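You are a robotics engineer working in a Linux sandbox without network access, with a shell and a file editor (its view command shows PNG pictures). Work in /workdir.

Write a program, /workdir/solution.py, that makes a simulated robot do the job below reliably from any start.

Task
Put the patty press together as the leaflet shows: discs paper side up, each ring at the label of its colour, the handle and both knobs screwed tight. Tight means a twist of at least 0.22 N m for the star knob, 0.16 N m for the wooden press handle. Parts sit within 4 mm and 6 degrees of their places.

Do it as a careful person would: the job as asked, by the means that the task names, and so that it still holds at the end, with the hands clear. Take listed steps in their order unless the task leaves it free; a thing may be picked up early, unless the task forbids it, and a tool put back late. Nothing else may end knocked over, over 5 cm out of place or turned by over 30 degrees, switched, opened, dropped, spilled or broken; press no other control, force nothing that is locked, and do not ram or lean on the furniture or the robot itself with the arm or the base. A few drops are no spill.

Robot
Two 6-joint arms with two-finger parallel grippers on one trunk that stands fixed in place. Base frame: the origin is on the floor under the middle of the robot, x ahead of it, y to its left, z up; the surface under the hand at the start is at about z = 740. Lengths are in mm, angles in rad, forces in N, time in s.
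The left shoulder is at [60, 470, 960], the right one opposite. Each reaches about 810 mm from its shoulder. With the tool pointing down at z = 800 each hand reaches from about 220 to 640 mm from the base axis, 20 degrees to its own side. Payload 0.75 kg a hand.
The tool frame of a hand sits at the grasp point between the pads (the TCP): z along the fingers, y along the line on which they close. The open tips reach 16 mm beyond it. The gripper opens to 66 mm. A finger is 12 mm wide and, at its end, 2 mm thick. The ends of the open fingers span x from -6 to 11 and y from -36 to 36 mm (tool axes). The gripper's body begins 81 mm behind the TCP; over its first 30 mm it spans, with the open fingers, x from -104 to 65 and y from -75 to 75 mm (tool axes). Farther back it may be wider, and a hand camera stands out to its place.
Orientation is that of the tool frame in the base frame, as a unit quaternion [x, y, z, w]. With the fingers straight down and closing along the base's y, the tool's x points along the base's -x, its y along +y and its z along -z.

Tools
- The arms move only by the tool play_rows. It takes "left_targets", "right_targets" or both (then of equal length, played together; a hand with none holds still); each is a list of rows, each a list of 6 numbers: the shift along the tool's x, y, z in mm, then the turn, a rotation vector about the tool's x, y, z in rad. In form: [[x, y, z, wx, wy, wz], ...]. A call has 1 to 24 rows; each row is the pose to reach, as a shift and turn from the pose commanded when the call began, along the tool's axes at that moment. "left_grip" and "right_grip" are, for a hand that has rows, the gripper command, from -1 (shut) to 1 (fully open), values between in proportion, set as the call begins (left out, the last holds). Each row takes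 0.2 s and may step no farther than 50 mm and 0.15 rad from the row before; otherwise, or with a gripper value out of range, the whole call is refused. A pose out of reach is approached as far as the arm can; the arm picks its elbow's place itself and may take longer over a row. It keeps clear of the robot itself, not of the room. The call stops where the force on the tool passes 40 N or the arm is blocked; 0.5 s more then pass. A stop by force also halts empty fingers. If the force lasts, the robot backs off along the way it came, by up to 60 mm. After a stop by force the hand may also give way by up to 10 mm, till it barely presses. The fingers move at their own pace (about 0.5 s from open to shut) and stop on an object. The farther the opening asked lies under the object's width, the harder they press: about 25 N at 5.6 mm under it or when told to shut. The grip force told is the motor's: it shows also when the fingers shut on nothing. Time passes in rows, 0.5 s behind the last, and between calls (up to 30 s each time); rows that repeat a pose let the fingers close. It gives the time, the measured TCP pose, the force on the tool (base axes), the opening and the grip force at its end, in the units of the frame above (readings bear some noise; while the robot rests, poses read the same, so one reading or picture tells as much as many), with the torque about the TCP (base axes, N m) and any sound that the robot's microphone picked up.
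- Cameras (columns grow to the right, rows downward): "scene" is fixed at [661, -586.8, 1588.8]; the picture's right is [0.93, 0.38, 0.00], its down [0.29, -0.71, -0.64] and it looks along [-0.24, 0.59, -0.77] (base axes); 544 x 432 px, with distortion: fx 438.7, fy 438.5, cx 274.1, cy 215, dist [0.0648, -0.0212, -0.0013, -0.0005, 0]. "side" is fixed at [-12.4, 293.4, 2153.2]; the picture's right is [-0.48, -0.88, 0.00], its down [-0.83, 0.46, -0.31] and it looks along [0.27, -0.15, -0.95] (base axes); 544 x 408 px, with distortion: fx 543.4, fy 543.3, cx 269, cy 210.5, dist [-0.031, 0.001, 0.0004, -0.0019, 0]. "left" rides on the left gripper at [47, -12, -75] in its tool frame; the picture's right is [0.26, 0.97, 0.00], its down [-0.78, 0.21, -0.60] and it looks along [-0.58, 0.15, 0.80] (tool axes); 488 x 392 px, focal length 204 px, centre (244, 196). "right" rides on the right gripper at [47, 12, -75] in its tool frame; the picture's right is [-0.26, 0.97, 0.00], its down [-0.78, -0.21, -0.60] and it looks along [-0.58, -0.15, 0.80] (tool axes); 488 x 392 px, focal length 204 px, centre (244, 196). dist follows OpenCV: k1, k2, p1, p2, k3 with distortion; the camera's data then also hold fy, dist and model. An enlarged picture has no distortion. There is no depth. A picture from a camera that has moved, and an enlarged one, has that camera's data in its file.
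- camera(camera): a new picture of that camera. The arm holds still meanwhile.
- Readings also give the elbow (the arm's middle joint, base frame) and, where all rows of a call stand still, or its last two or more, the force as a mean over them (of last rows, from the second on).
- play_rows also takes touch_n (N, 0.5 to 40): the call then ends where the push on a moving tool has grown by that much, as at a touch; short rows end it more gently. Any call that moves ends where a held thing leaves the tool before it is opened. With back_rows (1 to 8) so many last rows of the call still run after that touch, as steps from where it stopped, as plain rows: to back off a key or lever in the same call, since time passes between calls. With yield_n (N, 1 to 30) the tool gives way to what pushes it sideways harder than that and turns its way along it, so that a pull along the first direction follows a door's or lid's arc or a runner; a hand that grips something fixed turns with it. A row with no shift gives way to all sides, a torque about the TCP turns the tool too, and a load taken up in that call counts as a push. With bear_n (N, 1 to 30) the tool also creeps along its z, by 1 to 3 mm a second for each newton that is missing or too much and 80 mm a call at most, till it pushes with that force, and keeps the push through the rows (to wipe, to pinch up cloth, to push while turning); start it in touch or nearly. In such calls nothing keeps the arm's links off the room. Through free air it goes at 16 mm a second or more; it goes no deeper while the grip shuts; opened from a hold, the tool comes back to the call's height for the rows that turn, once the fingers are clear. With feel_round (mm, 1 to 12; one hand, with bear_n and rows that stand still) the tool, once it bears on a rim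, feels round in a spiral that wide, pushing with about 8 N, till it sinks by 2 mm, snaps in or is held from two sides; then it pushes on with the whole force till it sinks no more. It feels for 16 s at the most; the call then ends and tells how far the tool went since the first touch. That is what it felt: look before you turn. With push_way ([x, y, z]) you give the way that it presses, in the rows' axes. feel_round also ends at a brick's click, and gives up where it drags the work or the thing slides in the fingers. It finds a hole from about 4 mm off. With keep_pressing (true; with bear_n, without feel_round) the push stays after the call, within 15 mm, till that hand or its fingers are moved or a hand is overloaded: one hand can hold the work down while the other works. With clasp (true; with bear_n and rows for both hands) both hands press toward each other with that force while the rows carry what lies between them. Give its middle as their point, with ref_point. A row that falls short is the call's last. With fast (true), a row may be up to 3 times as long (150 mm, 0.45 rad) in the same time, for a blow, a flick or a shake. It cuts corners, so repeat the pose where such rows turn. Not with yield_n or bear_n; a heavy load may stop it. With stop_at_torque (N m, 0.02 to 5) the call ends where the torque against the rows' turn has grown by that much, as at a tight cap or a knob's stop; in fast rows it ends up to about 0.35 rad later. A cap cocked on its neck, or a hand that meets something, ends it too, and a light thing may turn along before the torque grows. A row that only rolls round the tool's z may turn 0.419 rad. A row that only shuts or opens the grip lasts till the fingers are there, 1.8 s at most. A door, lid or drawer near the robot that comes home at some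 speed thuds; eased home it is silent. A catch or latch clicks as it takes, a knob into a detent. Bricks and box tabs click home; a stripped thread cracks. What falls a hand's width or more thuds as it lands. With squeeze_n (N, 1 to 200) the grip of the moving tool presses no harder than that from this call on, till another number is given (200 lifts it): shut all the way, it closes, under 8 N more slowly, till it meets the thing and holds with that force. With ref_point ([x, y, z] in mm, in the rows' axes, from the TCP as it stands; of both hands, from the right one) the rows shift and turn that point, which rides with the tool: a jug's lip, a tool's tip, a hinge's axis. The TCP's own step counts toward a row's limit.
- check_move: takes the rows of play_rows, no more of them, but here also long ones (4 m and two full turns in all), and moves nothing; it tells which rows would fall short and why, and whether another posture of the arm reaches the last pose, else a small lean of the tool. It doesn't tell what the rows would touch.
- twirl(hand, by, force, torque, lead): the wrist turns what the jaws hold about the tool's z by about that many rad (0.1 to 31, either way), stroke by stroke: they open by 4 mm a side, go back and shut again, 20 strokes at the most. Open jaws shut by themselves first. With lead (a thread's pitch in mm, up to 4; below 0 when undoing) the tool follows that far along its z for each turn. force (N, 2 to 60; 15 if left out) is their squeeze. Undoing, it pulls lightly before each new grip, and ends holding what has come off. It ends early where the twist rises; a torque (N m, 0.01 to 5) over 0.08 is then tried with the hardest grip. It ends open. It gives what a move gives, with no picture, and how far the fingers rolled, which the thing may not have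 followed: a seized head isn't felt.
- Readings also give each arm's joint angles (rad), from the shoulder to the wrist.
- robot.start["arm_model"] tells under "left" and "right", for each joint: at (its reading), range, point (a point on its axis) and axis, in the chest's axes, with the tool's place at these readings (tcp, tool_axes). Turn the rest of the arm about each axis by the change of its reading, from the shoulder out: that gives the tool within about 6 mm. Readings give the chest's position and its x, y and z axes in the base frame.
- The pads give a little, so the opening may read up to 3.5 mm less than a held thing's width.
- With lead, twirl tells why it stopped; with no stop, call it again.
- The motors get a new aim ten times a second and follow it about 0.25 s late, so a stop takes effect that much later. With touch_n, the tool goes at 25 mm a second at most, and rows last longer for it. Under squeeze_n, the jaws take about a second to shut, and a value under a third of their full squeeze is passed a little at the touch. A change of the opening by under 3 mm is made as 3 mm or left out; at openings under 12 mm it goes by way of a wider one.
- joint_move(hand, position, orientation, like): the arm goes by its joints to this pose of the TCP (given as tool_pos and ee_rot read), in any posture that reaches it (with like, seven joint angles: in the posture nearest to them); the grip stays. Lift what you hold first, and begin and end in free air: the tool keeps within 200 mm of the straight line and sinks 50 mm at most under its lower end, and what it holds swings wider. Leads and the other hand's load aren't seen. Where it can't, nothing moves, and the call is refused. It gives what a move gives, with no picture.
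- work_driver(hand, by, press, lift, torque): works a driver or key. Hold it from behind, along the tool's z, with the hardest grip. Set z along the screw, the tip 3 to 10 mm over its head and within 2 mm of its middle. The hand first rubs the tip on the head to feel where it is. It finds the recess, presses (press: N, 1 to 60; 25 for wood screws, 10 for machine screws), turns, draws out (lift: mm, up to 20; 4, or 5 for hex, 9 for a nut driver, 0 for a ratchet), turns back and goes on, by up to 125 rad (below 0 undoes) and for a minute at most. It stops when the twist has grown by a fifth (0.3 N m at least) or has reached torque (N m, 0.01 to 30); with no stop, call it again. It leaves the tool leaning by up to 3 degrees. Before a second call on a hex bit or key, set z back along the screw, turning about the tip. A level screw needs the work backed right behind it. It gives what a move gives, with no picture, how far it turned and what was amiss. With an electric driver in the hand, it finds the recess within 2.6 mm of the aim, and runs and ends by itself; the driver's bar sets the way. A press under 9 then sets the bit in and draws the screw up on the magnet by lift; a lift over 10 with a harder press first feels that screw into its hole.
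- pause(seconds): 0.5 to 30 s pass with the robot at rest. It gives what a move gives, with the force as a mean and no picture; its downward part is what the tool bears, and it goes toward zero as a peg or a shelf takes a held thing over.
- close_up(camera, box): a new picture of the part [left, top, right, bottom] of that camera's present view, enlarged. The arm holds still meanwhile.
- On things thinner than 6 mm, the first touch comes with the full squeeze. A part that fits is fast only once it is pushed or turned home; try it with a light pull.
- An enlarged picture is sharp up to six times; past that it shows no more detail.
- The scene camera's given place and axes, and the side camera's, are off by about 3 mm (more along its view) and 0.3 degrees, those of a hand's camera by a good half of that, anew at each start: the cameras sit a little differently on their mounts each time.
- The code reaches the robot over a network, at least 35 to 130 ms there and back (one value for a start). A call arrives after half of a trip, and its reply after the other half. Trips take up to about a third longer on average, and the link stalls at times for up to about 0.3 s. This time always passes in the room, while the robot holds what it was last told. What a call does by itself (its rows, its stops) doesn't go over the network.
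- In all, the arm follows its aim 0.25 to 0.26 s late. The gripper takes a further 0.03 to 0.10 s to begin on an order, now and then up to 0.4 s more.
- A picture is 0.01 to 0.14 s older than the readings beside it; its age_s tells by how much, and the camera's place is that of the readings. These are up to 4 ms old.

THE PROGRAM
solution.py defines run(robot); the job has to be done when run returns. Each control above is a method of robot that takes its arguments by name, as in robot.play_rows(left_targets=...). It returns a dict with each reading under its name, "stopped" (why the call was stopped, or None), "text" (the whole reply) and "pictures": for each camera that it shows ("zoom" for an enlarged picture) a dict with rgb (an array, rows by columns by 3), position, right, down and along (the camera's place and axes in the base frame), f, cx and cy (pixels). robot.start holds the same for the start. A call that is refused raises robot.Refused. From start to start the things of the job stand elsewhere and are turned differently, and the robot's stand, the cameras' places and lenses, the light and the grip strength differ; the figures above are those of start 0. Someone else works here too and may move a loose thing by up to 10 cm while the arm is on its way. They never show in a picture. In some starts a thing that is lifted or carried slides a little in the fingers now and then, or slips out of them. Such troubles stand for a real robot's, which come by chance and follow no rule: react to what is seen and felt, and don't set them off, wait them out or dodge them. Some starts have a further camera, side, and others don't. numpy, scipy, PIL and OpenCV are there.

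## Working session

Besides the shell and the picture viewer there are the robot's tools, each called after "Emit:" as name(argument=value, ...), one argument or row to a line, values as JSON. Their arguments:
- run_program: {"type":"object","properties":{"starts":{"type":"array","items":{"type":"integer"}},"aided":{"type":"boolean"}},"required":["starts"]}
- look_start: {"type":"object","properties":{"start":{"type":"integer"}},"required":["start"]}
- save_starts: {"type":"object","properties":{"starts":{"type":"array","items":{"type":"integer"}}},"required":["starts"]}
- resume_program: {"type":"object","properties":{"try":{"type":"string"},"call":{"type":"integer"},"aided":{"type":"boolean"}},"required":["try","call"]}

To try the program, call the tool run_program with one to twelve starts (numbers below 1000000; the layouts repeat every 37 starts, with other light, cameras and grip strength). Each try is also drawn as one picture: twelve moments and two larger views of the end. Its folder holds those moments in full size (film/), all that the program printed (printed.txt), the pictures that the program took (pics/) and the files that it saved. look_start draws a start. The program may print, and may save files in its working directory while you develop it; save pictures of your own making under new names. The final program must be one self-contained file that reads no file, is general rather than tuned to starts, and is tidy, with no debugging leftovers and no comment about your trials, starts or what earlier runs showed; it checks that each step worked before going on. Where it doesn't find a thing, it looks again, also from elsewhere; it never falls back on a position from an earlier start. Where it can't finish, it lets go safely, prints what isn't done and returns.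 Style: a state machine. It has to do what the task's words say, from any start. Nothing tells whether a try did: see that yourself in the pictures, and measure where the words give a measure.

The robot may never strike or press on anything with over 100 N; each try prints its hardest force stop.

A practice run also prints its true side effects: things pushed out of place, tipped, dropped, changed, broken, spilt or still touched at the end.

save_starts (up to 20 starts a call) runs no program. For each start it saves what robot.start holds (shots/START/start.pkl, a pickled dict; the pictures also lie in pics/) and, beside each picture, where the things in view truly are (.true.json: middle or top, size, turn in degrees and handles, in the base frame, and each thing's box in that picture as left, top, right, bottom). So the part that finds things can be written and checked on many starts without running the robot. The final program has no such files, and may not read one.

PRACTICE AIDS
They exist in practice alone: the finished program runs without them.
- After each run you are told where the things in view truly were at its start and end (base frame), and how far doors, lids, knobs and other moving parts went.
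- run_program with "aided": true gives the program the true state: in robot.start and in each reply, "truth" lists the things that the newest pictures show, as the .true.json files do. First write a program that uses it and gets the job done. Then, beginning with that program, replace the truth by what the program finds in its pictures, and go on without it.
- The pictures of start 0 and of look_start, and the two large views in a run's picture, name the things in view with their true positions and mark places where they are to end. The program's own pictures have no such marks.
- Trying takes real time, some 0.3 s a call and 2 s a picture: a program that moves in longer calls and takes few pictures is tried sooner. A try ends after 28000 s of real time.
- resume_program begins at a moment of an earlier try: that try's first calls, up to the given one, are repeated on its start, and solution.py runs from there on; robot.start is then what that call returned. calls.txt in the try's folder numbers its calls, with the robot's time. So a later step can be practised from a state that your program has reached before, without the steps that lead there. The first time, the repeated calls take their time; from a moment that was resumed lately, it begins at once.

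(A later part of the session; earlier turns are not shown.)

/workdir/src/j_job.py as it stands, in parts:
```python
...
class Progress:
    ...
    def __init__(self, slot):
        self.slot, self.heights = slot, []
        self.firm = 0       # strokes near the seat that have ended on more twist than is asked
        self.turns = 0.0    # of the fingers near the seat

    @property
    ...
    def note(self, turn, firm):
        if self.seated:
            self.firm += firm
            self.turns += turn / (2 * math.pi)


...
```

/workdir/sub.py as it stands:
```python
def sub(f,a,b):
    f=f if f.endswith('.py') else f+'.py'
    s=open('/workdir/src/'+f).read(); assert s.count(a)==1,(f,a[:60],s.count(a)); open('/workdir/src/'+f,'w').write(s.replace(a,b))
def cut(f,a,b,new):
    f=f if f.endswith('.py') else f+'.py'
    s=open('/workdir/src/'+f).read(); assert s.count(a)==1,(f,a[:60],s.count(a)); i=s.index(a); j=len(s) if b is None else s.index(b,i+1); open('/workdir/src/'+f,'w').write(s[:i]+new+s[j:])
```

Emit:
run_program(
  starts=[245,246,248,249,239,240,229,232,242,250,252,228],
)

```text
start 245: the program ran to its end; ended at 469 s after 289 calls; force stops 0; side effects: none; picture: runs/042_start245/film.png
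truly, at the start (base frame, mm): patty press base middle [559.0, -50.0, 797.0], turned -82.0 degrees; lifter disc middle [370.0, 217.0, 744.0], turned 25.0 degrees; red mould ring middle [570.0, 355.0, 753.0], turned -86.0 degrees; press follower middle [631.0, 172.0, 758.0], turned -96.0 degrees; lifter disc middle [445.0, 279.0, 744.0], turned -87.0 degrees; yellow mould ring middle [555.0, 168.0, 753.0], turned 83.0 degrees; press follower middle [464.0, 198.0, 758.0], turned -91.0 degrees; lifter disc middle [429.0, 362.0, 744.0], turned -47.0 degrees; green mould ring middle [602.0, 259.0, 753.0], turned 91.0 degrees; press follower middle [716.0, 188.0, 758.0], turned 91.0 degrees; press bar middle [448.0, -29.0, 752.0], turned -92.0 degrees; stop sleeve middle [601.0, -403.0, 763.0], turned 142.0 degrees; press spring middle [575.0, -288.0, 755.0], turned -51.0 degrees; stop sleeve middle [421.0, -343.0, 763.0], turned 10.0 degrees; press spring middle [690.0, -393.0, 755.0], turned 61.0 degrees; star knob middle [477.0, -295.0, 752.0], turned 35.0 degrees
truly, at the end (base frame, mm): patty press base middle [559.0, -50.0, 797.0], turned -82.0 degrees; lifter disc middle [370.0, 217.0, 744.0], turned 25.0 degrees; red mould ring middle [570.0, 355.0, 753.0], turned -86.0 degrees; press follower middle [631.0, 172.0, 758.0], turned -96.0 degrees; lifter disc middle [445.0, 279.0, 744.0], turned -87.0 degrees; yellow mould ring middle [555.0, 168.0, 753.0], turned 83.0 degrees; press follower middle [464.0, 198.0, 758.0], turned -91.0 degrees; lifter disc middle [429.0, 362.0, 744.0], turned -47.0 degrees; green mould ring middle [602.0, 259.0, 753.0], turned 91.0 degrees; press follower middle [716.0, 188.0, 758.0], turned 91.0 degrees; press bar middle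 [448.0, -29.0, 752.0], turned -92.0 degrees; stop sleeve middle [601.0, -403.0, 763.0], turned 142.0 degrees; press spring middle [575.0, -288.0, 755.0], turned -51.0 degrees; stop sleeve middle [421.0, -343.0, 763.0], turned 10.0 degrees; press spring middle [690.0, -393.0, 755.0], turned 61.0 degrees; star knob middle [477.0, -295.0, 752.0], turned 35.0 degrees
screw (handle): the base isn't where it was
screw (handle): there is no clear way for the left hand
inspect (handle): there is no clear way for the left hand
inspect (handle): there is no clear way for the left hand
screw (handle): the handle isn't seen where it should be
screw (handle): the handle isn't seen where it should be
screw (handle): the handle isn't seen where it should be
screw (handle): the handle isn't seen where it should be
screw (handle): the handle isn't seen where it should be
Not done: handle, spring on the red side's post, spring on the green side's post, knob on the red side's post, knob on the green side's post
calls 1239 cpu 149 done 12

start 246: the program ran to its end; ended at 314 s after 209 calls; force stops 0; side effects: none; picture: runs/042_start246/film.png
truly, at the start (base frame, mm): patty press base middle [460.0, -81.0, 797.0], turned -91.0 degrees; lifter disc middle [326.0, 168.0, 744.0], turned -164.0 degrees; red mould ring middle [475.0, 373.0, 753.0], turned 164.0 degrees; press follower middle [654.0, 194.0, 758.0], turned -154.0 degrees; lifter disc middle [306.0, 262.0, 744.0], turned 30.0 degrees; yellow mould ring middle [434.0, 145.0, 753.0], turned 105.0 degrees; press follower middle [578.0, 291.0, 758.0], turned 147.0 degrees; lifter disc middle [377.0, 346.0, 744.0], turned 58.0 degrees; green mould ring middle [486.0, 249.0, 753.0], turned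 -85.0 degrees; press follower middle [672.0, 365.0, 758.0], turned -43.0 degrees; press bar middle [364.0, -66.0, 752.0], turned -91.0 degrees; stop sleeve middle [344.0, -442.0, 763.0], turned 74.0 degrees; press spring middle [548.0, -75.0, 755.0], turned -84.0 degrees; stop sleeve middle [535.0, -381.0, 763.0], turned 156.0 degrees; press spring middle [299.0, -203.0, 755.0], turned -24.0 degrees; star knob middle [286.0, -113.0, 752.0], turned -90.0 degrees
truly, at the end (base frame, mm): patty press base middle [460.0, -81.0, 797.0], turned -91.0 degrees; lifter disc middle [326.0, 168.0, 744.0], turned -164.0 degrees; red mould ring middle [475.0, 373.0, 753.0], turned 164.0 degrees; press follower middle [654.0, 194.0, 758.0], turned -154.0 degrees; lifter disc middle [306.0, 262.0, 744.0], turned 30.0 degrees; yellow mould ring middle [434.0, 145.0, 753.0], turned 105.0 degrees; press follower middle [578.0, 291.0, 758.0], turned 147.0 degrees; lifter disc middle [377.0, 346.0, 744.0], turned 58.0 degrees; green mould ring middle [486.0, 249.0, 753.0], turned -85.0 degrees; press follower middle [672.0, 365.0, 758.0], turned -43.0 degrees; press bar middle [364.0, -66.0, 752.0], turned -91.0 degrees; stop sleeve middle [344.0, -442.0, 763.0], turned 74.0 degrees; press spring middle [548.0, -75.0, 755.0], turned -84.0 degrees; stop sleeve middle [535.0, -381.0, 763.0], turned 156.0 degrees; press spring middle [299.0, -203.0, 755.0], turned -24.0 degrees; star knob middle [286.0, -113.0, 752.0], turned -90.0 degrees
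screw (handle): the handle isn't seen where it should be
screw (handle): there is no clear way for the left hand
inspect (handle): there is no clear way for the left hand
inspect (handle): there is no clear way for the left hand
inspect (handle): there is no clear way for the left hand
inspect (handle): there is no clear way for the left hand
inspect (handle): there is no clear way for the left hand
screw (handle): the handle isn't seen where it should be
screw (handle): the handle isn't seen where it should be
Not done: handle, spring on the red side's post, spring on the green side's post, knob on the red side's post, knob on the green side's post
calls 1159 cpu 127 done 12

start 248: the program ran to its end; ended at 438 s after 267 calls; force stops 0; side effects: none; picture: runs/042_start248/film.png
truly, at the start (base frame, mm): patty press base middle [479.0, 3.0, 797.0], turned -94.0 degrees; lifter disc middle [372.0, 182.0, 744.0], turned -61.0 degrees; red mould ring middle [480.0, 411.0, 753.0], turned 91.0 degrees; press follower middle [585.0, -57.0, 758.0], turned 5.0 degrees; lifter disc middle [387.0, 300.0, 744.0], turned -159.0 degrees; yellow mould ring middle [587.0, 151.0, 753.0], turned -83.0 degrees; press follower middle [641.0, 272.0, 758.0], turned -69.0 degrees; lifter disc middle [389.0, 405.0, 744.0], turned 136.0 degrees; green mould ring middle [489.0, 321.0, 753.0], turned -119.0 degrees; press follower middle [601.0, 391.0, 758.0], turned -105.0 degrees; press bar middle [368.0, -47.0, 752.0], turned 91.0 degrees; stop sleeve middle [559.0, -232.0, 763.0], turned 25.0 degrees; press spring middle [698.0, -339.0, 755.0], turned -100.0 degrees; stop sleeve middle [683.0, -386.0, 763.0], turned -80.0 degrees; press spring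 middle [447.0, -364.0, 755.0], turned -10.0 degrees; star knob middle [436.0, -199.0, 752.0], turned 4.0 degrees
truly, at the end (base frame, mm): patty press base middle [479.0, 3.0, 797.0], turned -94.0 degrees; lifter disc middle [372.0, 182.0, 744.0], turned -61.0 degrees; red mould ring middle [480.0, 411.0, 753.0], turned 91.0 degrees; press follower middle [585.0, -57.0, 758.0], turned 5.0 degrees; lifter disc middle [387.0, 300.0, 744.0], turned -159.0 degrees; yellow mould ring middle [587.0, 151.0, 753.0], turned -83.0 degrees; press follower middle [641.0, 272.0, 758.0], turned -69.0 degrees; lifter disc middle [389.0, 405.0, 744.0], turned 136.0 degrees; green mould ring middle [489.0, 321.0, 753.0], turned -119.0 degrees; press follower middle [601.0, 391.0, 758.0], turned -105.0 degrees; press bar middle [368.0, -47.0, 752.0], turned 91.0 degrees; stop sleeve middle [559.0, -232.0, 763.0], turned 25.0 degrees; press spring middle [698.0, -339.0, 755.0], turned -100.0 degrees; stop sleeve middle [683.0, -386.0, 763.0], turned -80.0 degrees; press spring middle [447.0, -364.0, 755.0], turned -10.0 degrees; star knob middle [436.0, -199.0, 752.0], turned 4.0 degrees
screw (handle): the handle isn't seen where it should be
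screw (handle): there is no clear way for the left hand
inspect (handle): there is no clear way for the left hand
inspect (handle): there is no clear way for the left hand
inspect (handle): there is no clear way for the left hand
screw (handle): the handle isn't seen where it should be
screw (handle): the handle isn't seen where it should be
screw (handle): the handle isn't seen where it should be
screw (handle): the handle isn't seen where it should be
Not done: handle, spring on the red side's post, spring on the green side's post, knob on the red side's post, knob on the green side's post
calls 1217 cpu 195 done 12

start 249: the program ran to its end; ended at 286 s after 207 calls; force stops 0; side effects: none; picture: runs/042_start249/film.png
truly, at the start (base frame, mm): patty press base middle [508.0, -61.0, 797.0], turned -93.0 degrees; lifter disc middle [347.0, 189.0, 744.0], turned 96.0 degrees; red mould ring middle [481.0, 353.0, 753.0], turned -72.0 degrees; press follower middle [546.0, 152.0, 758.0], turned -91.0 degrees; lifter disc middle [309.0, 264.0, 744.0], turned -178.0 degrees; yellow mould ring middle [462.0, 167.0, 753.0], turned -87.0 degrees; press follower middle [627.0, 225.0, 758.0], turned 79.0 degrees; lifter disc middle [362.0, 357.0, 744.0], turned -143.0 degrees; green mould ring middle [475.0, 261.0, 753.0], turned -94.0 degrees; press follower middle [581.0, 362.0, 758.0], turned -35.0 degrees; press bar middle [380.0, -31.0, 752.0], turned -94.0 degrees; stop sleeve middle [397.0, -218.0, 763.0], turned 146.0 degrees; press spring middle [375.0, -421.0, 755.0], turned -156.0 degrees; stop sleeve middle [486.0, -270.0, 763.0], turned 88.0 degrees; press spring middle [447.0, -481.0, 755.0], turned 178.0 degrees; star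 knob middle [428.0, -282.0, 752.0], turned 19.0 degrees
truly, at the end (base frame, mm): patty press base middle [508.0, -61.0, 797.0], turned -93.0 degrees; lifter disc middle [347.0, 189.0, 744.0], turned 96.0 degrees; red mould ring middle [481.0, 353.0, 753.0], turned -72.0 degrees; press follower middle [546.0, 152.0, 758.0], turned -91.0 degrees; lifter disc middle [309.0, 264.0, 744.0], turned -178.0 degrees; yellow mould ring middle [462.0, 167.0, 753.0], turned -87.0 degrees; press follower middle [627.0, 225.0, 758.0], turned 79.0 degrees; lifter disc middle [362.0, 357.0, 744.0], turned -143.0 degrees; green mould ring middle [475.0, 261.0, 753.0], turned -94.0 degrees; press follower middle [581.0, 362.0, 758.0], turned -35.0 degrees; press bar middle [380.0, -31.0, 752.0], turned -94.0 degrees; stop sleeve middle [397.0, -218.0, 763.0], turned 146.0 degrees; press spring middle [375.0, -421.0, 755.0], turned -156.0 degrees; stop sleeve middle [486.0, -270.0, 763.0], turned 88.0 degrees; press spring middle [447.0, -481.0, 755.0], turned 178.0 degrees; star knob middle [428.0, -282.0, 752.0], turned 19.0 degrees
screw (handle): the handle isn't seen where it should be
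screw (handle): there is no clear way for the left hand
inspect (handle): there is no clear way for the left hand
inspect (handle): there is no clear way for the left hand
inspect (handle): there is no clear way for the left hand
inspect (handle): there is no clear way for the left hand
inspect (handle): there is no clear way for the left hand
screw (handle): the handle isn't seen where it should be
screw (handle): the handle isn't seen where it should be
Not done: handle, spring on the red side's post, spring on the green side's post, knob on the red side's post, knob on the green side's post
calls 1157 cpu 103 done 12

start 239: the program ran to its end; ended at 397 s after 249 calls; force stops 0; side effects: none; picture: runs/042_start239/film.png
truly, at the start (base frame, mm): patty press base middle [502.0, -6.0, 797.0], turned -99.0 degrees; lifter disc middle [368.0, 188.0, 744.0], turned -89.0 degrees; red mould ring middle [432.0, 397.0, 753.0], turned 103.0 degrees; press follower middle [557.0, 318.0, 758.0], turned -62.0 degrees; lifter disc middle [300.0, 288.0, 744.0], turned -175.0 degrees; yellow mould ring middle [490.0, 227.0, 753.0], turned -82.0 degrees; press follower middle [282.0, 200.0, 758.0], turned 5.0 degrees; lifter disc middle [325.0, 439.0, 744.0], turned -138.0 degrees; green mould ring middle [476.0, 307.0, 753.0], turned -91.0 degrees; press follower middle [389.0, 300.0, 758.0], turned -94.0 degrees; press bar middle [381.0, -55.0, 752.0], turned 96.0 degrees; stop sleeve middle [326.0, -376.0, 763.0], turned -13.0 degrees; press spring middle [469.0, -333.0, 755.0], turned -172.0 degrees; stop sleeve middle [389.0, -386.0, 763.0], turned 120.0 degrees; press spring middle [314.0, -39.0, 755.0], turned 66.0 degrees; star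 knob middle [310.0, -284.0, 752.0], turned -63.0 degrees
truly, at the end (base frame, mm): patty press base middle [502.0, -6.0, 797.0], turned -99.0 degrees; lifter disc middle [368.0, 188.0, 744.0], turned -89.0 degrees; red mould ring middle [432.0, 397.0, 753.0], turned 103.0 degrees; press follower middle [557.0, 318.0, 758.0], turned -62.0 degrees; lifter disc middle [300.0, 288.0, 744.0], turned -175.0 degrees; yellow mould ring middle [490.0, 227.0, 753.0], turned -82.0 degrees; press follower middle [282.0, 200.0, 758.0], turned 5.0 degrees; lifter disc middle [325.0, 439.0, 744.0], turned -138.0 degrees; green mould ring middle [476.0, 307.0, 753.0], turned -91.0 degrees; press follower middle [389.0, 300.0, 758.0], turned -94.0 degrees; press bar middle [381.0, -55.0, 752.0], turned 96.0 degrees; stop sleeve middle [326.0, -376.0, 763.0], turned -13.0 degrees; press spring middle [469.0, -333.0, 755.0], turned -172.0 degrees; stop sleeve middle [389.0, -386.0, 763.0], turned 120.0 degrees; press spring middle [314.0, -39.0, 755.0], turned 66.0 degrees; star knob middle [310.0, -284.0, 752.0], turned -63.0 degrees
screw (handle): the handle isn't seen where it should be
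screw (handle): there is no clear way for the left hand
inspect (handle): there is no clear way for the left hand
inspect (handle): there is no clear way for the left hand
inspect (handle): there is no clear way for the left hand
screw (handle): the base isn't where it was
screw (handle): the handle isn't seen where it should be
inspect (handle): the base isn't where it was
screw (handle): the handle isn't seen where it should be
Not done: handle, spring on the red side's post, spring on the green side's post, knob on the red side's post, knob on the green side's post
calls 1199 cpu 158 done 12

start 240: the program ran to its end; ended at 406 s after 282 calls; force stops 0; side effects: none; picture: runs/042_start240/film.png
truly, at the start (base frame, mm): patty press base middle [535.0, -11.0, 797.0], turned -88.0 degrees; lifter disc middle [391.0, 217.0, 744.0], turned 26.0 degrees; red mould ring middle [490.0, 402.0, 753.0], turned -90.0 degrees; press follower middle [600.0, 332.0, 758.0], turned -33.0 degrees; lifter disc middle [397.0, 300.0, 744.0], turned -68.0 degrees; yellow mould ring middle [508.0, 210.0, 753.0], turned -79.0 degrees; press follower middle [333.0, 389.0, 758.0], turned 7.0 degrees; lifter disc middle [417.0, 408.0, 744.0], turned -87.0 degrees; green mould ring middle [509.0, 306.0, 753.0], turned 8.0 degrees; press follower middle [756.0, 366.0, 758.0], turned -71.0 degrees; press bar middle [390.0, 0.0, 752.0], turned -90.0 degrees; stop sleeve middle [553.0, -298.0, 763.0], turned -134.0 degrees; press spring middle [442.0, -122.0, 755.0], turned 76.0 degrees; stop sleeve middle [445.0, -166.0, 763.0], turned 62.0 degrees; press spring middle [436.0, -347.0, 755.0], turned -100.0 degrees; star knob middle [415.0, -277.0,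 752.0], turned -58.0 degrees
truly, at the end (base frame, mm): patty press base middle [535.0, -11.0, 797.0], turned -88.0 degrees; lifter disc middle [391.0, 217.0, 744.0], turned 26.0 degrees; red mould ring middle [490.0, 402.0, 753.0], turned -90.0 degrees; press follower middle [600.0, 332.0, 758.0], turned -33.0 degrees; lifter disc middle [397.0, 300.0, 744.0], turned -68.0 degrees; yellow mould ring middle [508.0, 210.0, 753.0], turned -79.0 degrees; press follower middle [333.0, 389.0, 758.0], turned 7.0 degrees; lifter disc middle [417.0, 408.0, 744.0], turned -87.0 degrees; green mould ring middle [509.0, 306.0, 753.0], turned 8.0 degrees; press follower middle [756.0, 366.0, 758.0], turned -71.0 degrees; press bar middle [390.0, 0.0, 752.0], turned -90.0 degrees; stop sleeve middle [553.0, -298.0, 763.0], turned -134.0 degrees; press spring middle [442.0, -122.0, 755.0], turned 76.0 degrees; stop sleeve middle [445.0, -166.0, 763.0], turned 62.0 degrees; press spring middle [436.0, -347.0, 755.0], turned -100.0 degrees; star knob middle [415.0, -277.0, 752.0], turned -58.0 degrees
screw (handle): the handle isn't seen where it should be
screw (handle): there is no clear way for the left hand
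inspect (handle): there is no clear way for the left hand
inspect (handle): there is no clear way for the left hand
screw (handle): the handle isn't seen where it should be
screw (handle): the handle isn't seen where it should be
screw (handle): the handle isn't seen where it should be
screw (handle): the handle isn't seen where it should be
screw (handle): the handle isn't seen where it should be
Not done: handle, spring on the red side's post, spring on the green side's post, knob on the red side's post, knob on the green side's post
calls 1232 cpu 130 done 12

start 229: the program ran to its end; ended at 292 s after 219 calls; force stops 0; side effects: none; picture: runs/042_start229/film.png
truly, at the start (base frame, mm): patty press base middle [445.0, -11.0, 797.0], turned -90.0 degrees; lifter disc middle [373.0, 199.0, 744.0], turned 79.0 degrees; red mould ring middle [531.0, 353.0, 753.0], turned -113.0 degrees; press follower middle [538.0, 237.0, 758.0], turned -81.0 degrees; lifter disc middle [322.0, 296.0, 744.0], turned -169.0 degrees; yellow mould ring middle [451.0, 221.0, 753.0], turned -100.0 degrees; press follower middle [679.0, 303.0, 758.0], turned 154.0 degrees; lifter disc middle [365.0, 381.0, 744.0], turned 117.0 degrees; green mould ring middle [445.0, 322.0, 753.0], turned -87.0 degrees; press follower middle [708.0, 398.0, 758.0], turned 140.0 degrees; press bar middle [300.0, 32.0, 752.0], turned -94.0 degrees; stop sleeve middle [559.0, 58.0, 763.0], turned -105.0 degrees; press spring middle [421.0, -332.0, 755.0], turned -106.0 degrees; stop sleeve middle [291.0, -319.0, 763.0], turned -177.0 degrees; press spring middle [542.0, -393.0, 755.0], turned 163.0 degrees; star knob middle [365.0, -265.0, 752.0], turned -77.0 degrees
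truly, at the end (base frame, mm): patty press base middle [445.0, -11.0, 797.0], turned -90.0 degrees; lifter disc middle [373.0, 199.0, 744.0], turned 79.0 degrees; red mould ring middle [531.0, 353.0, 753.0], turned -113.0 degrees; press follower middle [538.0, 237.0, 758.0], turned -81.0 degrees; lifter disc middle [322.0, 296.0, 744.0], turned -169.0 degrees; yellow mould ring middle [451.0, 221.0, 753.0], turned -100.0 degrees; press follower middle [679.0, 303.0, 758.0], turned 154.0 degrees; lifter disc middle [365.0, 381.0, 744.0], turned 117.0 degrees; green mould ring middle [445.0, 322.0, 753.0], turned -87.0 degrees; press follower middle [708.0, 398.0, 758.0], turned 140.0 degrees; press bar middle [300.0, 32.0, 752.0], turned -94.0 degrees; stop sleeve middle [559.0, 58.0, 763.0], turned -105.0 degrees; press spring middle [421.0, -332.0, 755.0], turned -106.0 degrees; stop sleeve middle [291.0, -319.0, 763.0], turned -177.0 degrees; press spring middle [542.0, -393.0, 755.0], turned 163.0 degrees; star knob middle [365.0, -265.0, 752.0], turned -77.0 degrees
screw (handle): the handle isn't seen where it should be
screw (handle): there is no clear way for the left hand
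inspect (handle): there is no clear way for the left hand
inspect (handle): there is no clear way for the left hand
inspect (handle): there is no clear way for the left hand
inspect (handle): there is no clear way for the left hand
screw (handle): the handle isn't seen where it should be
screw (handle): the handle isn't seen where it should be
screw (handle): the handle isn't seen where it should be
Not done: handle, spring on the red side's post, spring on the green side's post, knob on the red side's post, knob on the green side's post
calls 1169 cpu 88 done 12

start 232: the program ran to its end; ended at 634 s after 386 calls; force stops 0; side effects: none; picture: runs/042_start232/film.png
truly, at the start (base frame, mm): patty press base middle [498.0, -53.0, 797.0], turned -90.0 degrees; lifter disc middle [377.0, 167.0, 744.0], turned -66.0 degrees; red mould ring middle [641.0, 325.0, 753.0], turned -177.0 degrees; press follower middle [574.0, 177.0, 758.0], turned -9.0 degrees; lifter disc middle [403.0, 254.0, 744.0], turned -120.0 degrees; yellow mould ring middle [492.0, 184.0, 753.0], turned -75.0 degrees; press follower middle [567.0, 294.0, 758.0], turned 174.0 degrees; lifter disc middle [444.0, 352.0, 744.0], turned 100.0 degrees; green mould ring middle [495.0, 265.0, 753.0], turned -90.0 degrees; press follower middle [756.0, 272.0, 758.0], turned -99.0 degrees; press bar middle [396.0, -54.0, 752.0], turned -88.0 degrees; stop sleeve middle [598.0, 24.0, 763.0], turned 125.0 degrees; press spring middle [588.0, -242.0, 755.0], turned -146.0 degrees; stop sleeve middle [463.0, -266.0, 763.0], turned 59.0 degrees; press spring middle [604.0, -302.0, 755.0], turned -86.0 degrees; star knob middle [399.0, -268.0, 752.0], turned 67.0 degrees
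truly, at the end (base frame, mm): patty press base middle [498.0, -53.0, 797.0], turned -90.0 degrees; lifter disc middle [377.0, 167.0, 744.0], turned -66.0 degrees; red mould ring middle [641.0, 325.0, 753.0], turned -177.0 degrees; press follower middle [574.0, 177.0, 758.0], turned -9.0 degrees; lifter disc middle [403.0, 254.0, 744.0], turned -120.0 degrees; yellow mould ring middle [492.0, 184.0, 753.0], turned -75.0 degrees; press follower middle [567.0, 294.0, 758.0], turned 174.0 degrees; lifter disc middle [444.0, 352.0, 744.0], turned 100.0 degrees; green mould ring middle [495.0, 265.0, 753.0], turned -90.0 degrees; press follower middle [756.0, 272.0, 758.0], turned -99.0 degrees; press bar middle [396.0, -54.0, 752.0], turned -88.0 degrees; stop sleeve middle [598.0, 24.0, 763.0], turned 125.0 degrees; press spring middle [588.0, -242.0, 755.0], turned -146.0 degrees; stop sleeve middle [463.0, -266.0, 763.0], turned 59.0 degrees; press spring middle [604.0, -302.0, 755.0], turned -86.0 degrees; star knob middle [399.0, -268.0, 752.0], turned 67.0 degrees
screw (handle): the handle isn't seen where it should be
screw (handle): there is no clear way for the left hand
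screw (handle): the handle isn't seen where it should be
screw (handle): the handle isn't seen where it should be
screw (handle): the handle isn't on its thread
screw (handle): the handle isn't seen where it should be
screw (handle): the handle isn't seen where it should be
screw (handle): the handle isn't seen where it should be
screw (handle): the handle isn't seen where it should be
Not done: handle, spring on the red side's post, spring on the green side's post, knob on the red side's post, knob on the green side's post
calls 1336 cpu 241 done 12

start 242: the program ran to its end; ended at 355 s after 250 calls; force stops 0; side effects: none; picture: runs/042_start242/film.png
truly, at the start (base frame, mm): patty press base middle [496.0, -90.0, 797.0], turned -88.0 degrees; lifter disc middle [333.0, 148.0, 744.0], turned 85.0 degrees; red mould ring middle [524.0, 296.0, 753.0], turned -94.0 degrees; press follower middle [521.0, 215.0, 758.0], turned -87.0 degrees; lifter disc middle [330.0, 261.0, 744.0], turned 165.0 degrees; yellow mould ring middle [445.0, 152.0, 753.0], turned -97.0 degrees; press follower middle [607.0, 316.0, 758.0], turned -131.0 degrees; lifter disc middle [317.0, 364.0, 744.0], turned -87.0 degrees; green mould ring middle [444.0, 231.0, 753.0], turned -3.0 degrees; press follower middle [580.0, 411.0, 758.0], turned 129.0 degrees; press bar middle [340.0, -50.0, 752.0], turned -90.0 degrees; stop sleeve middle [388.0, -173.0, 763.0], turned -30.0 degrees; press spring middle [716.0, -347.0, 755.0], turned -53.0 degrees; stop sleeve middle [311.0, -308.0, 763.0], turned -178.0 degrees; press spring middle [439.0, -437.0, 755.0], turned -119.0 degrees; star knob middle [490.0, -300.0, 752.0], turned -34.0 degrees
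truly, at the end (base frame, mm): patty press base middle [496.0, -90.0, 797.0], turned -88.0 degrees; lifter disc middle [333.0, 148.0, 744.0], turned 85.0 degrees; red mould ring middle [524.0, 296.0, 753.0], turned -94.0 degrees; press follower middle [521.0, 215.0, 758.0], turned -87.0 degrees; lifter disc middle [330.0, 261.0, 744.0], turned 165.0 degrees; yellow mould ring middle [445.0, 152.0, 753.0], turned -97.0 degrees; press follower middle [607.0, 316.0, 758.0], turned -131.0 degrees; lifter disc middle [317.0, 364.0, 744.0], turned -87.0 degrees; green mould ring middle [444.0, 231.0, 753.0], turned -3.0 degrees; press follower middle [580.0, 411.0, 758.0], turned 129.0 degrees; press bar middle [340.0, -50.0, 752.0], turned -90.0 degrees; stop sleeve middle [388.0, -173.0, 763.0], turned -30.0 degrees; press spring middle [716.0, -347.0, 755.0], turned -53.0 degrees; stop sleeve middle [311.0, -308.0, 763.0], turned -178.0 degrees; press spring middle [439.0, -437.0, 755.0], turned -119.0 degrees; star knob middle [490.0, -300.0, 752.0], turned -34.0 degrees
screw (handle): the handle isn't seen where it should be
screw (handle): there is no clear way for the left hand
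inspect (handle): there is no clear way for the left hand
inspect (handle): there is no clear way for the left hand
inspect (handle): there is no clear way for the left hand
screw (handle): the handle isn't seen where it should be
screw (handle): the handle isn't seen where it should be
inspect (handle): the base isn't where it was
screw (handle): the handle isn't seen where it should be
Not done: handle, spring on the red side's post, spring on the green side's post, knob on the red side's post, knob on the green side's post
calls 1200 cpu 123 done 12

start 250: the program ran to its end; ended at 326 s after 256 calls; force stops 0; side effects: none; picture: runs/042_start250/film.png
truly, at the start (base frame, mm): patty press base middle [559.0, -24.0, 797.0], turned -91.0 degrees; lifter disc middle [380.0, 200.0, 744.0], turned -150.0 degrees; red mould ring middle [471.0, 409.0, 753.0], turned -94.0 degrees; press follower middle [582.0, 327.0, 758.0], turned -91.0 degrees; lifter disc middle [381.0, 303.0, 744.0], turned 33.0 degrees; yellow mould ring middle [468.0, 206.0, 753.0], turned -80.0 degrees; press follower middle [585.0, 218.0, 758.0], turned 147.0 degrees; lifter disc middle [348.0, 386.0, 744.0], turned -114.0 degrees; green mould ring middle [487.0, 318.0, 753.0], turned -111.0 degrees; press follower middle [665.0, 334.0, 758.0], turned 165.0 degrees; press bar middle [443.0, -15.0, 752.0], turned 79.0 degrees; stop sleeve middle [592.0, -248.0, 763.0], turned -127.0 degrees; press spring middle [454.0, -400.0, 755.0], turned 65.0 degrees; stop sleeve middle [429.0, -214.0, 763.0], turned -104.0 degrees; press spring middle [338.0, -378.0, 755.0], turned -167.0 degrees; star knob middle [345.0, -275.0, 752.0], turned -141.0 degrees
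truly, at the end (base frame, mm): patty press base middle [559.0, -24.0, 797.0], turned -91.0 degrees; lifter disc middle [380.0, 200.0, 744.0], turned -150.0 degrees; red mould ring middle [471.0, 409.0, 753.0], turned -94.0 degrees; press follower middle [582.0, 327.0, 758.0], turned -91.0 degrees; lifter disc middle [381.0, 303.0, 744.0], turned 33.0 degrees; yellow mould ring middle [468.0, 206.0, 753.0], turned -80.0 degrees; press follower middle [585.0, 218.0, 758.0], turned 147.0 degrees; lifter disc middle [348.0, 386.0, 744.0], turned -114.0 degrees; green mould ring middle [487.0, 318.0, 753.0], turned -111.0 degrees; press follower middle [665.0, 334.0, 758.0], turned 165.0 degrees; press bar middle [443.0, -15.0, 752.0], turned 79.0 degrees; stop sleeve middle [592.0, -248.0, 763.0], turned -127.0 degrees; press spring middle [454.0, -400.0, 755.0], turned 65.0 degrees; stop sleeve middle [429.0, -214.0, 763.0], turned -104.0 degrees; press spring middle [338.0, -378.0, 755.0], turned -167.0 degrees; star knob middle [345.0, -275.0, 752.0], turned -141.0 degrees
screw (handle): the handle isn't seen where it should be
screw (handle): there is no clear way for the left hand
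screw (handle): the handle isn't seen where it should be
screw (handle): the handle isn't seen where it should be
screw (handle): the handle isn't seen where it should be
inspect (handle): the base isn't where it was
inspect (handle): the base isn't where it was
inspect (handle): the base isn't where it was
inspect (handle): the base isn't where it was
Not done: handle, spring on the red side's post, spring on the green side's post, knob on the red side's post, knob on the green side's post
calls 1206 cpu 81 done 12

start 252: the program ran to its end; ended at 271 s after 188 calls; force stops 0; side effects: none; picture: runs/042_start252/film.png
truly, at the start (base frame, mm): patty press base middle [597.0, -47.0, 797.0], turned -100.0 degrees; lifter disc middle [470.0, 155.0, 744.0], turned 83.0 degrees; red mould ring middle [597.0, 361.0, 753.0], turned -88.0 degrees; press follower middle [633.0, 175.0, 758.0], turned -92.0 degrees; lifter disc middle [413.0, 269.0, 744.0], turned 82.0 degrees; yellow mould ring middle [555.0, 181.0, 753.0], turned -99.0 degrees; press follower middle [745.0, 239.0, 758.0], turned -55.0 degrees; lifter disc middle [426.0, 351.0, 744.0], turned -95.0 degrees; green mould ring middle [554.0, 275.0, 753.0], turned -101.0 degrees; press follower middle [678.0, 327.0, 758.0], turned -179.0 degrees; press bar middle [422.0, -73.0, 752.0], turned -93.0 degrees; stop sleeve middle [475.0, -141.0, 763.0], turned 88.0 degrees; press spring middle [561.0, -316.0, 755.0], turned -50.0 degrees; stop sleeve middle [609.0, -251.0, 763.0], turned -46.0 degrees; press spring middle [493.0, -233.0, 755.0], turned -117.0 degrees; star knob middle [476.0, -297.0, 752.0], turned -70.0 degrees
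truly, at the end (base frame, mm): patty press base middle [597.0, -47.0, 797.0], turned -100.0 degrees; lifter disc middle [470.0, 155.0, 744.0], turned 83.0 degrees; red mould ring middle [597.0, 361.0, 753.0], turned -88.0 degrees; press follower middle [633.0, 175.0, 758.0], turned -92.0 degrees; lifter disc middle [413.0, 269.0, 744.0], turned 82.0 degrees; yellow mould ring middle [555.0, 181.0, 753.0], turned -99.0 degrees; press follower middle [745.0, 239.0, 758.0], turned -55.0 degrees; lifter disc middle [426.0, 351.0, 744.0], turned -95.0 degrees; green mould ring middle [554.0, 275.0, 753.0], turned -101.0 degrees; press follower middle [678.0, 327.0, 758.0], turned -179.0 degrees; press bar middle [422.0, -73.0, 752.0], turned -93.0 degrees; stop sleeve middle [475.0, -141.0, 763.0], turned 88.0 degrees; press spring middle [561.0, -316.0, 755.0], turned -50.0 degrees; stop sleeve middle [609.0, -251.0, 763.0], turned -46.0 degrees; press spring middle [493.0, -233.0, 755.0], turned -117.0 degrees; star knob middle [476.0, -297.0, 752.0], turned -70.0 degrees
screw (handle): the handle isn't seen where it should be
screw (handle): there is no clear way for the left hand
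inspect (handle): there is no clear way for the left hand
inspect (handle): there is no clear way for the left hand
inspect (handle): there is no clear way for the left hand
inspect (handle): there is no clear way for the left hand
inspect (handle): the base isn't where it was
inspect (handle): the base isn't where it was
screw (handle): the handle isn't seen where it should be
Not done: handle, spring on the red side's post, spring on the green side's post, knob on the red side's post, knob on the green side's post
calls 1138 cpu 131 done 12

start 228: the program ran to its end; ended at 276 s after 208 calls; force stops 0; side effects: none; picture: runs/042_start228/film.png
truly, at the start (base frame, mm): patty press base middle [505.0, -80.0, 797.0], turned -86.0 degrees; lifter disc middle [452.0, 145.0, 744.0], turned 170.0 degrees; red mould ring middle [495.0, 355.0, 753.0], turned -72.0 degrees; press follower middle [751.0, 232.0, 758.0], turned 134.0 degrees; lifter disc middle [416.0, 251.0, 744.0], turned 63.0 degrees; yellow mould ring middle [574.0, 153.0, 753.0], turned -101.0 degrees; press follower middle [655.0, 202.0, 758.0], turned 167.0 degrees; lifter disc middle [401.0, 403.0, 744.0], turned 126.0 degrees; green mould ring middle [517.0, 260.0, 753.0], turned -81.0 degrees; press follower middle [650.0, 350.0, 758.0], turned -112.0 degrees; press bar middle [405.0, -66.0, 752.0], turned -89.0 degrees; stop sleeve middle [599.0, -86.0, 763.0], turned 132.0 degrees; press spring middle [606.0, -413.0, 755.0], turned -132.0 degrees; stop sleeve middle [431.0, -341.0, 763.0], turned -121.0 degrees; press spring middle [596.0, -366.0, 755.0], turned 31.0 degrees; star knob middle [351.0, -288.0, 752.0], turned 9.0 degrees
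truly, at the end (base frame, mm): patty press base middle [505.0, -80.0, 797.0], turned -86.0 degrees; lifter disc middle [452.0, 145.0, 744.0], turned 170.0 degrees; red mould ring middle [495.0, 355.0, 753.0], turned -72.0 degrees; press follower middle [751.0, 232.0, 758.0], turned 134.0 degrees; lifter disc middle [416.0, 251.0, 744.0], turned 63.0 degrees; yellow mould ring middle [574.0, 153.0, 753.0], turned -101.0 degrees; press follower middle [655.0, 202.0, 758.0], turned 167.0 degrees; lifter disc middle [401.0, 403.0, 744.0], turned 126.0 degrees; green mould ring middle [517.0, 260.0, 753.0], turned -81.0 degrees; press follower middle [650.0, 350.0, 758.0], turned -112.0 degrees; press bar middle [405.0, -66.0, 752.0], turned -89.0 degrees; stop sleeve middle [599.0, -86.0, 763.0], turned 132.0 degrees; press spring middle [606.0, -413.0, 755.0], turned -132.0 degrees; stop sleeve middle [431.0, -341.0, 763.0], turned -121.0 degrees; press spring middle [596.0, -366.0, 755.0], turned 31.0 degrees; star knob middle [351.0, -288.0, 752.0], turned 9.0 degrees
screw (handle): the handle isn't seen where it should be
screw (handle): there is no clear way for the left hand
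inspect (handle): there is no clear way for the left hand
inspect (handle): there is no clear way for the left hand
inspect (handle): there is no clear way for the left hand
inspect (handle): there is no clear way for the left hand
inspect (handle): there is no clear way for the left hand
screw (handle): the handle isn't seen where it should be
screw (handle): the handle isn't seen where it should be
Not done: handle, spring on the red side's post, spring on the green side's post, knob on the red side's post, knob on the green side's post
calls 1158 cpu 87 done 12
```

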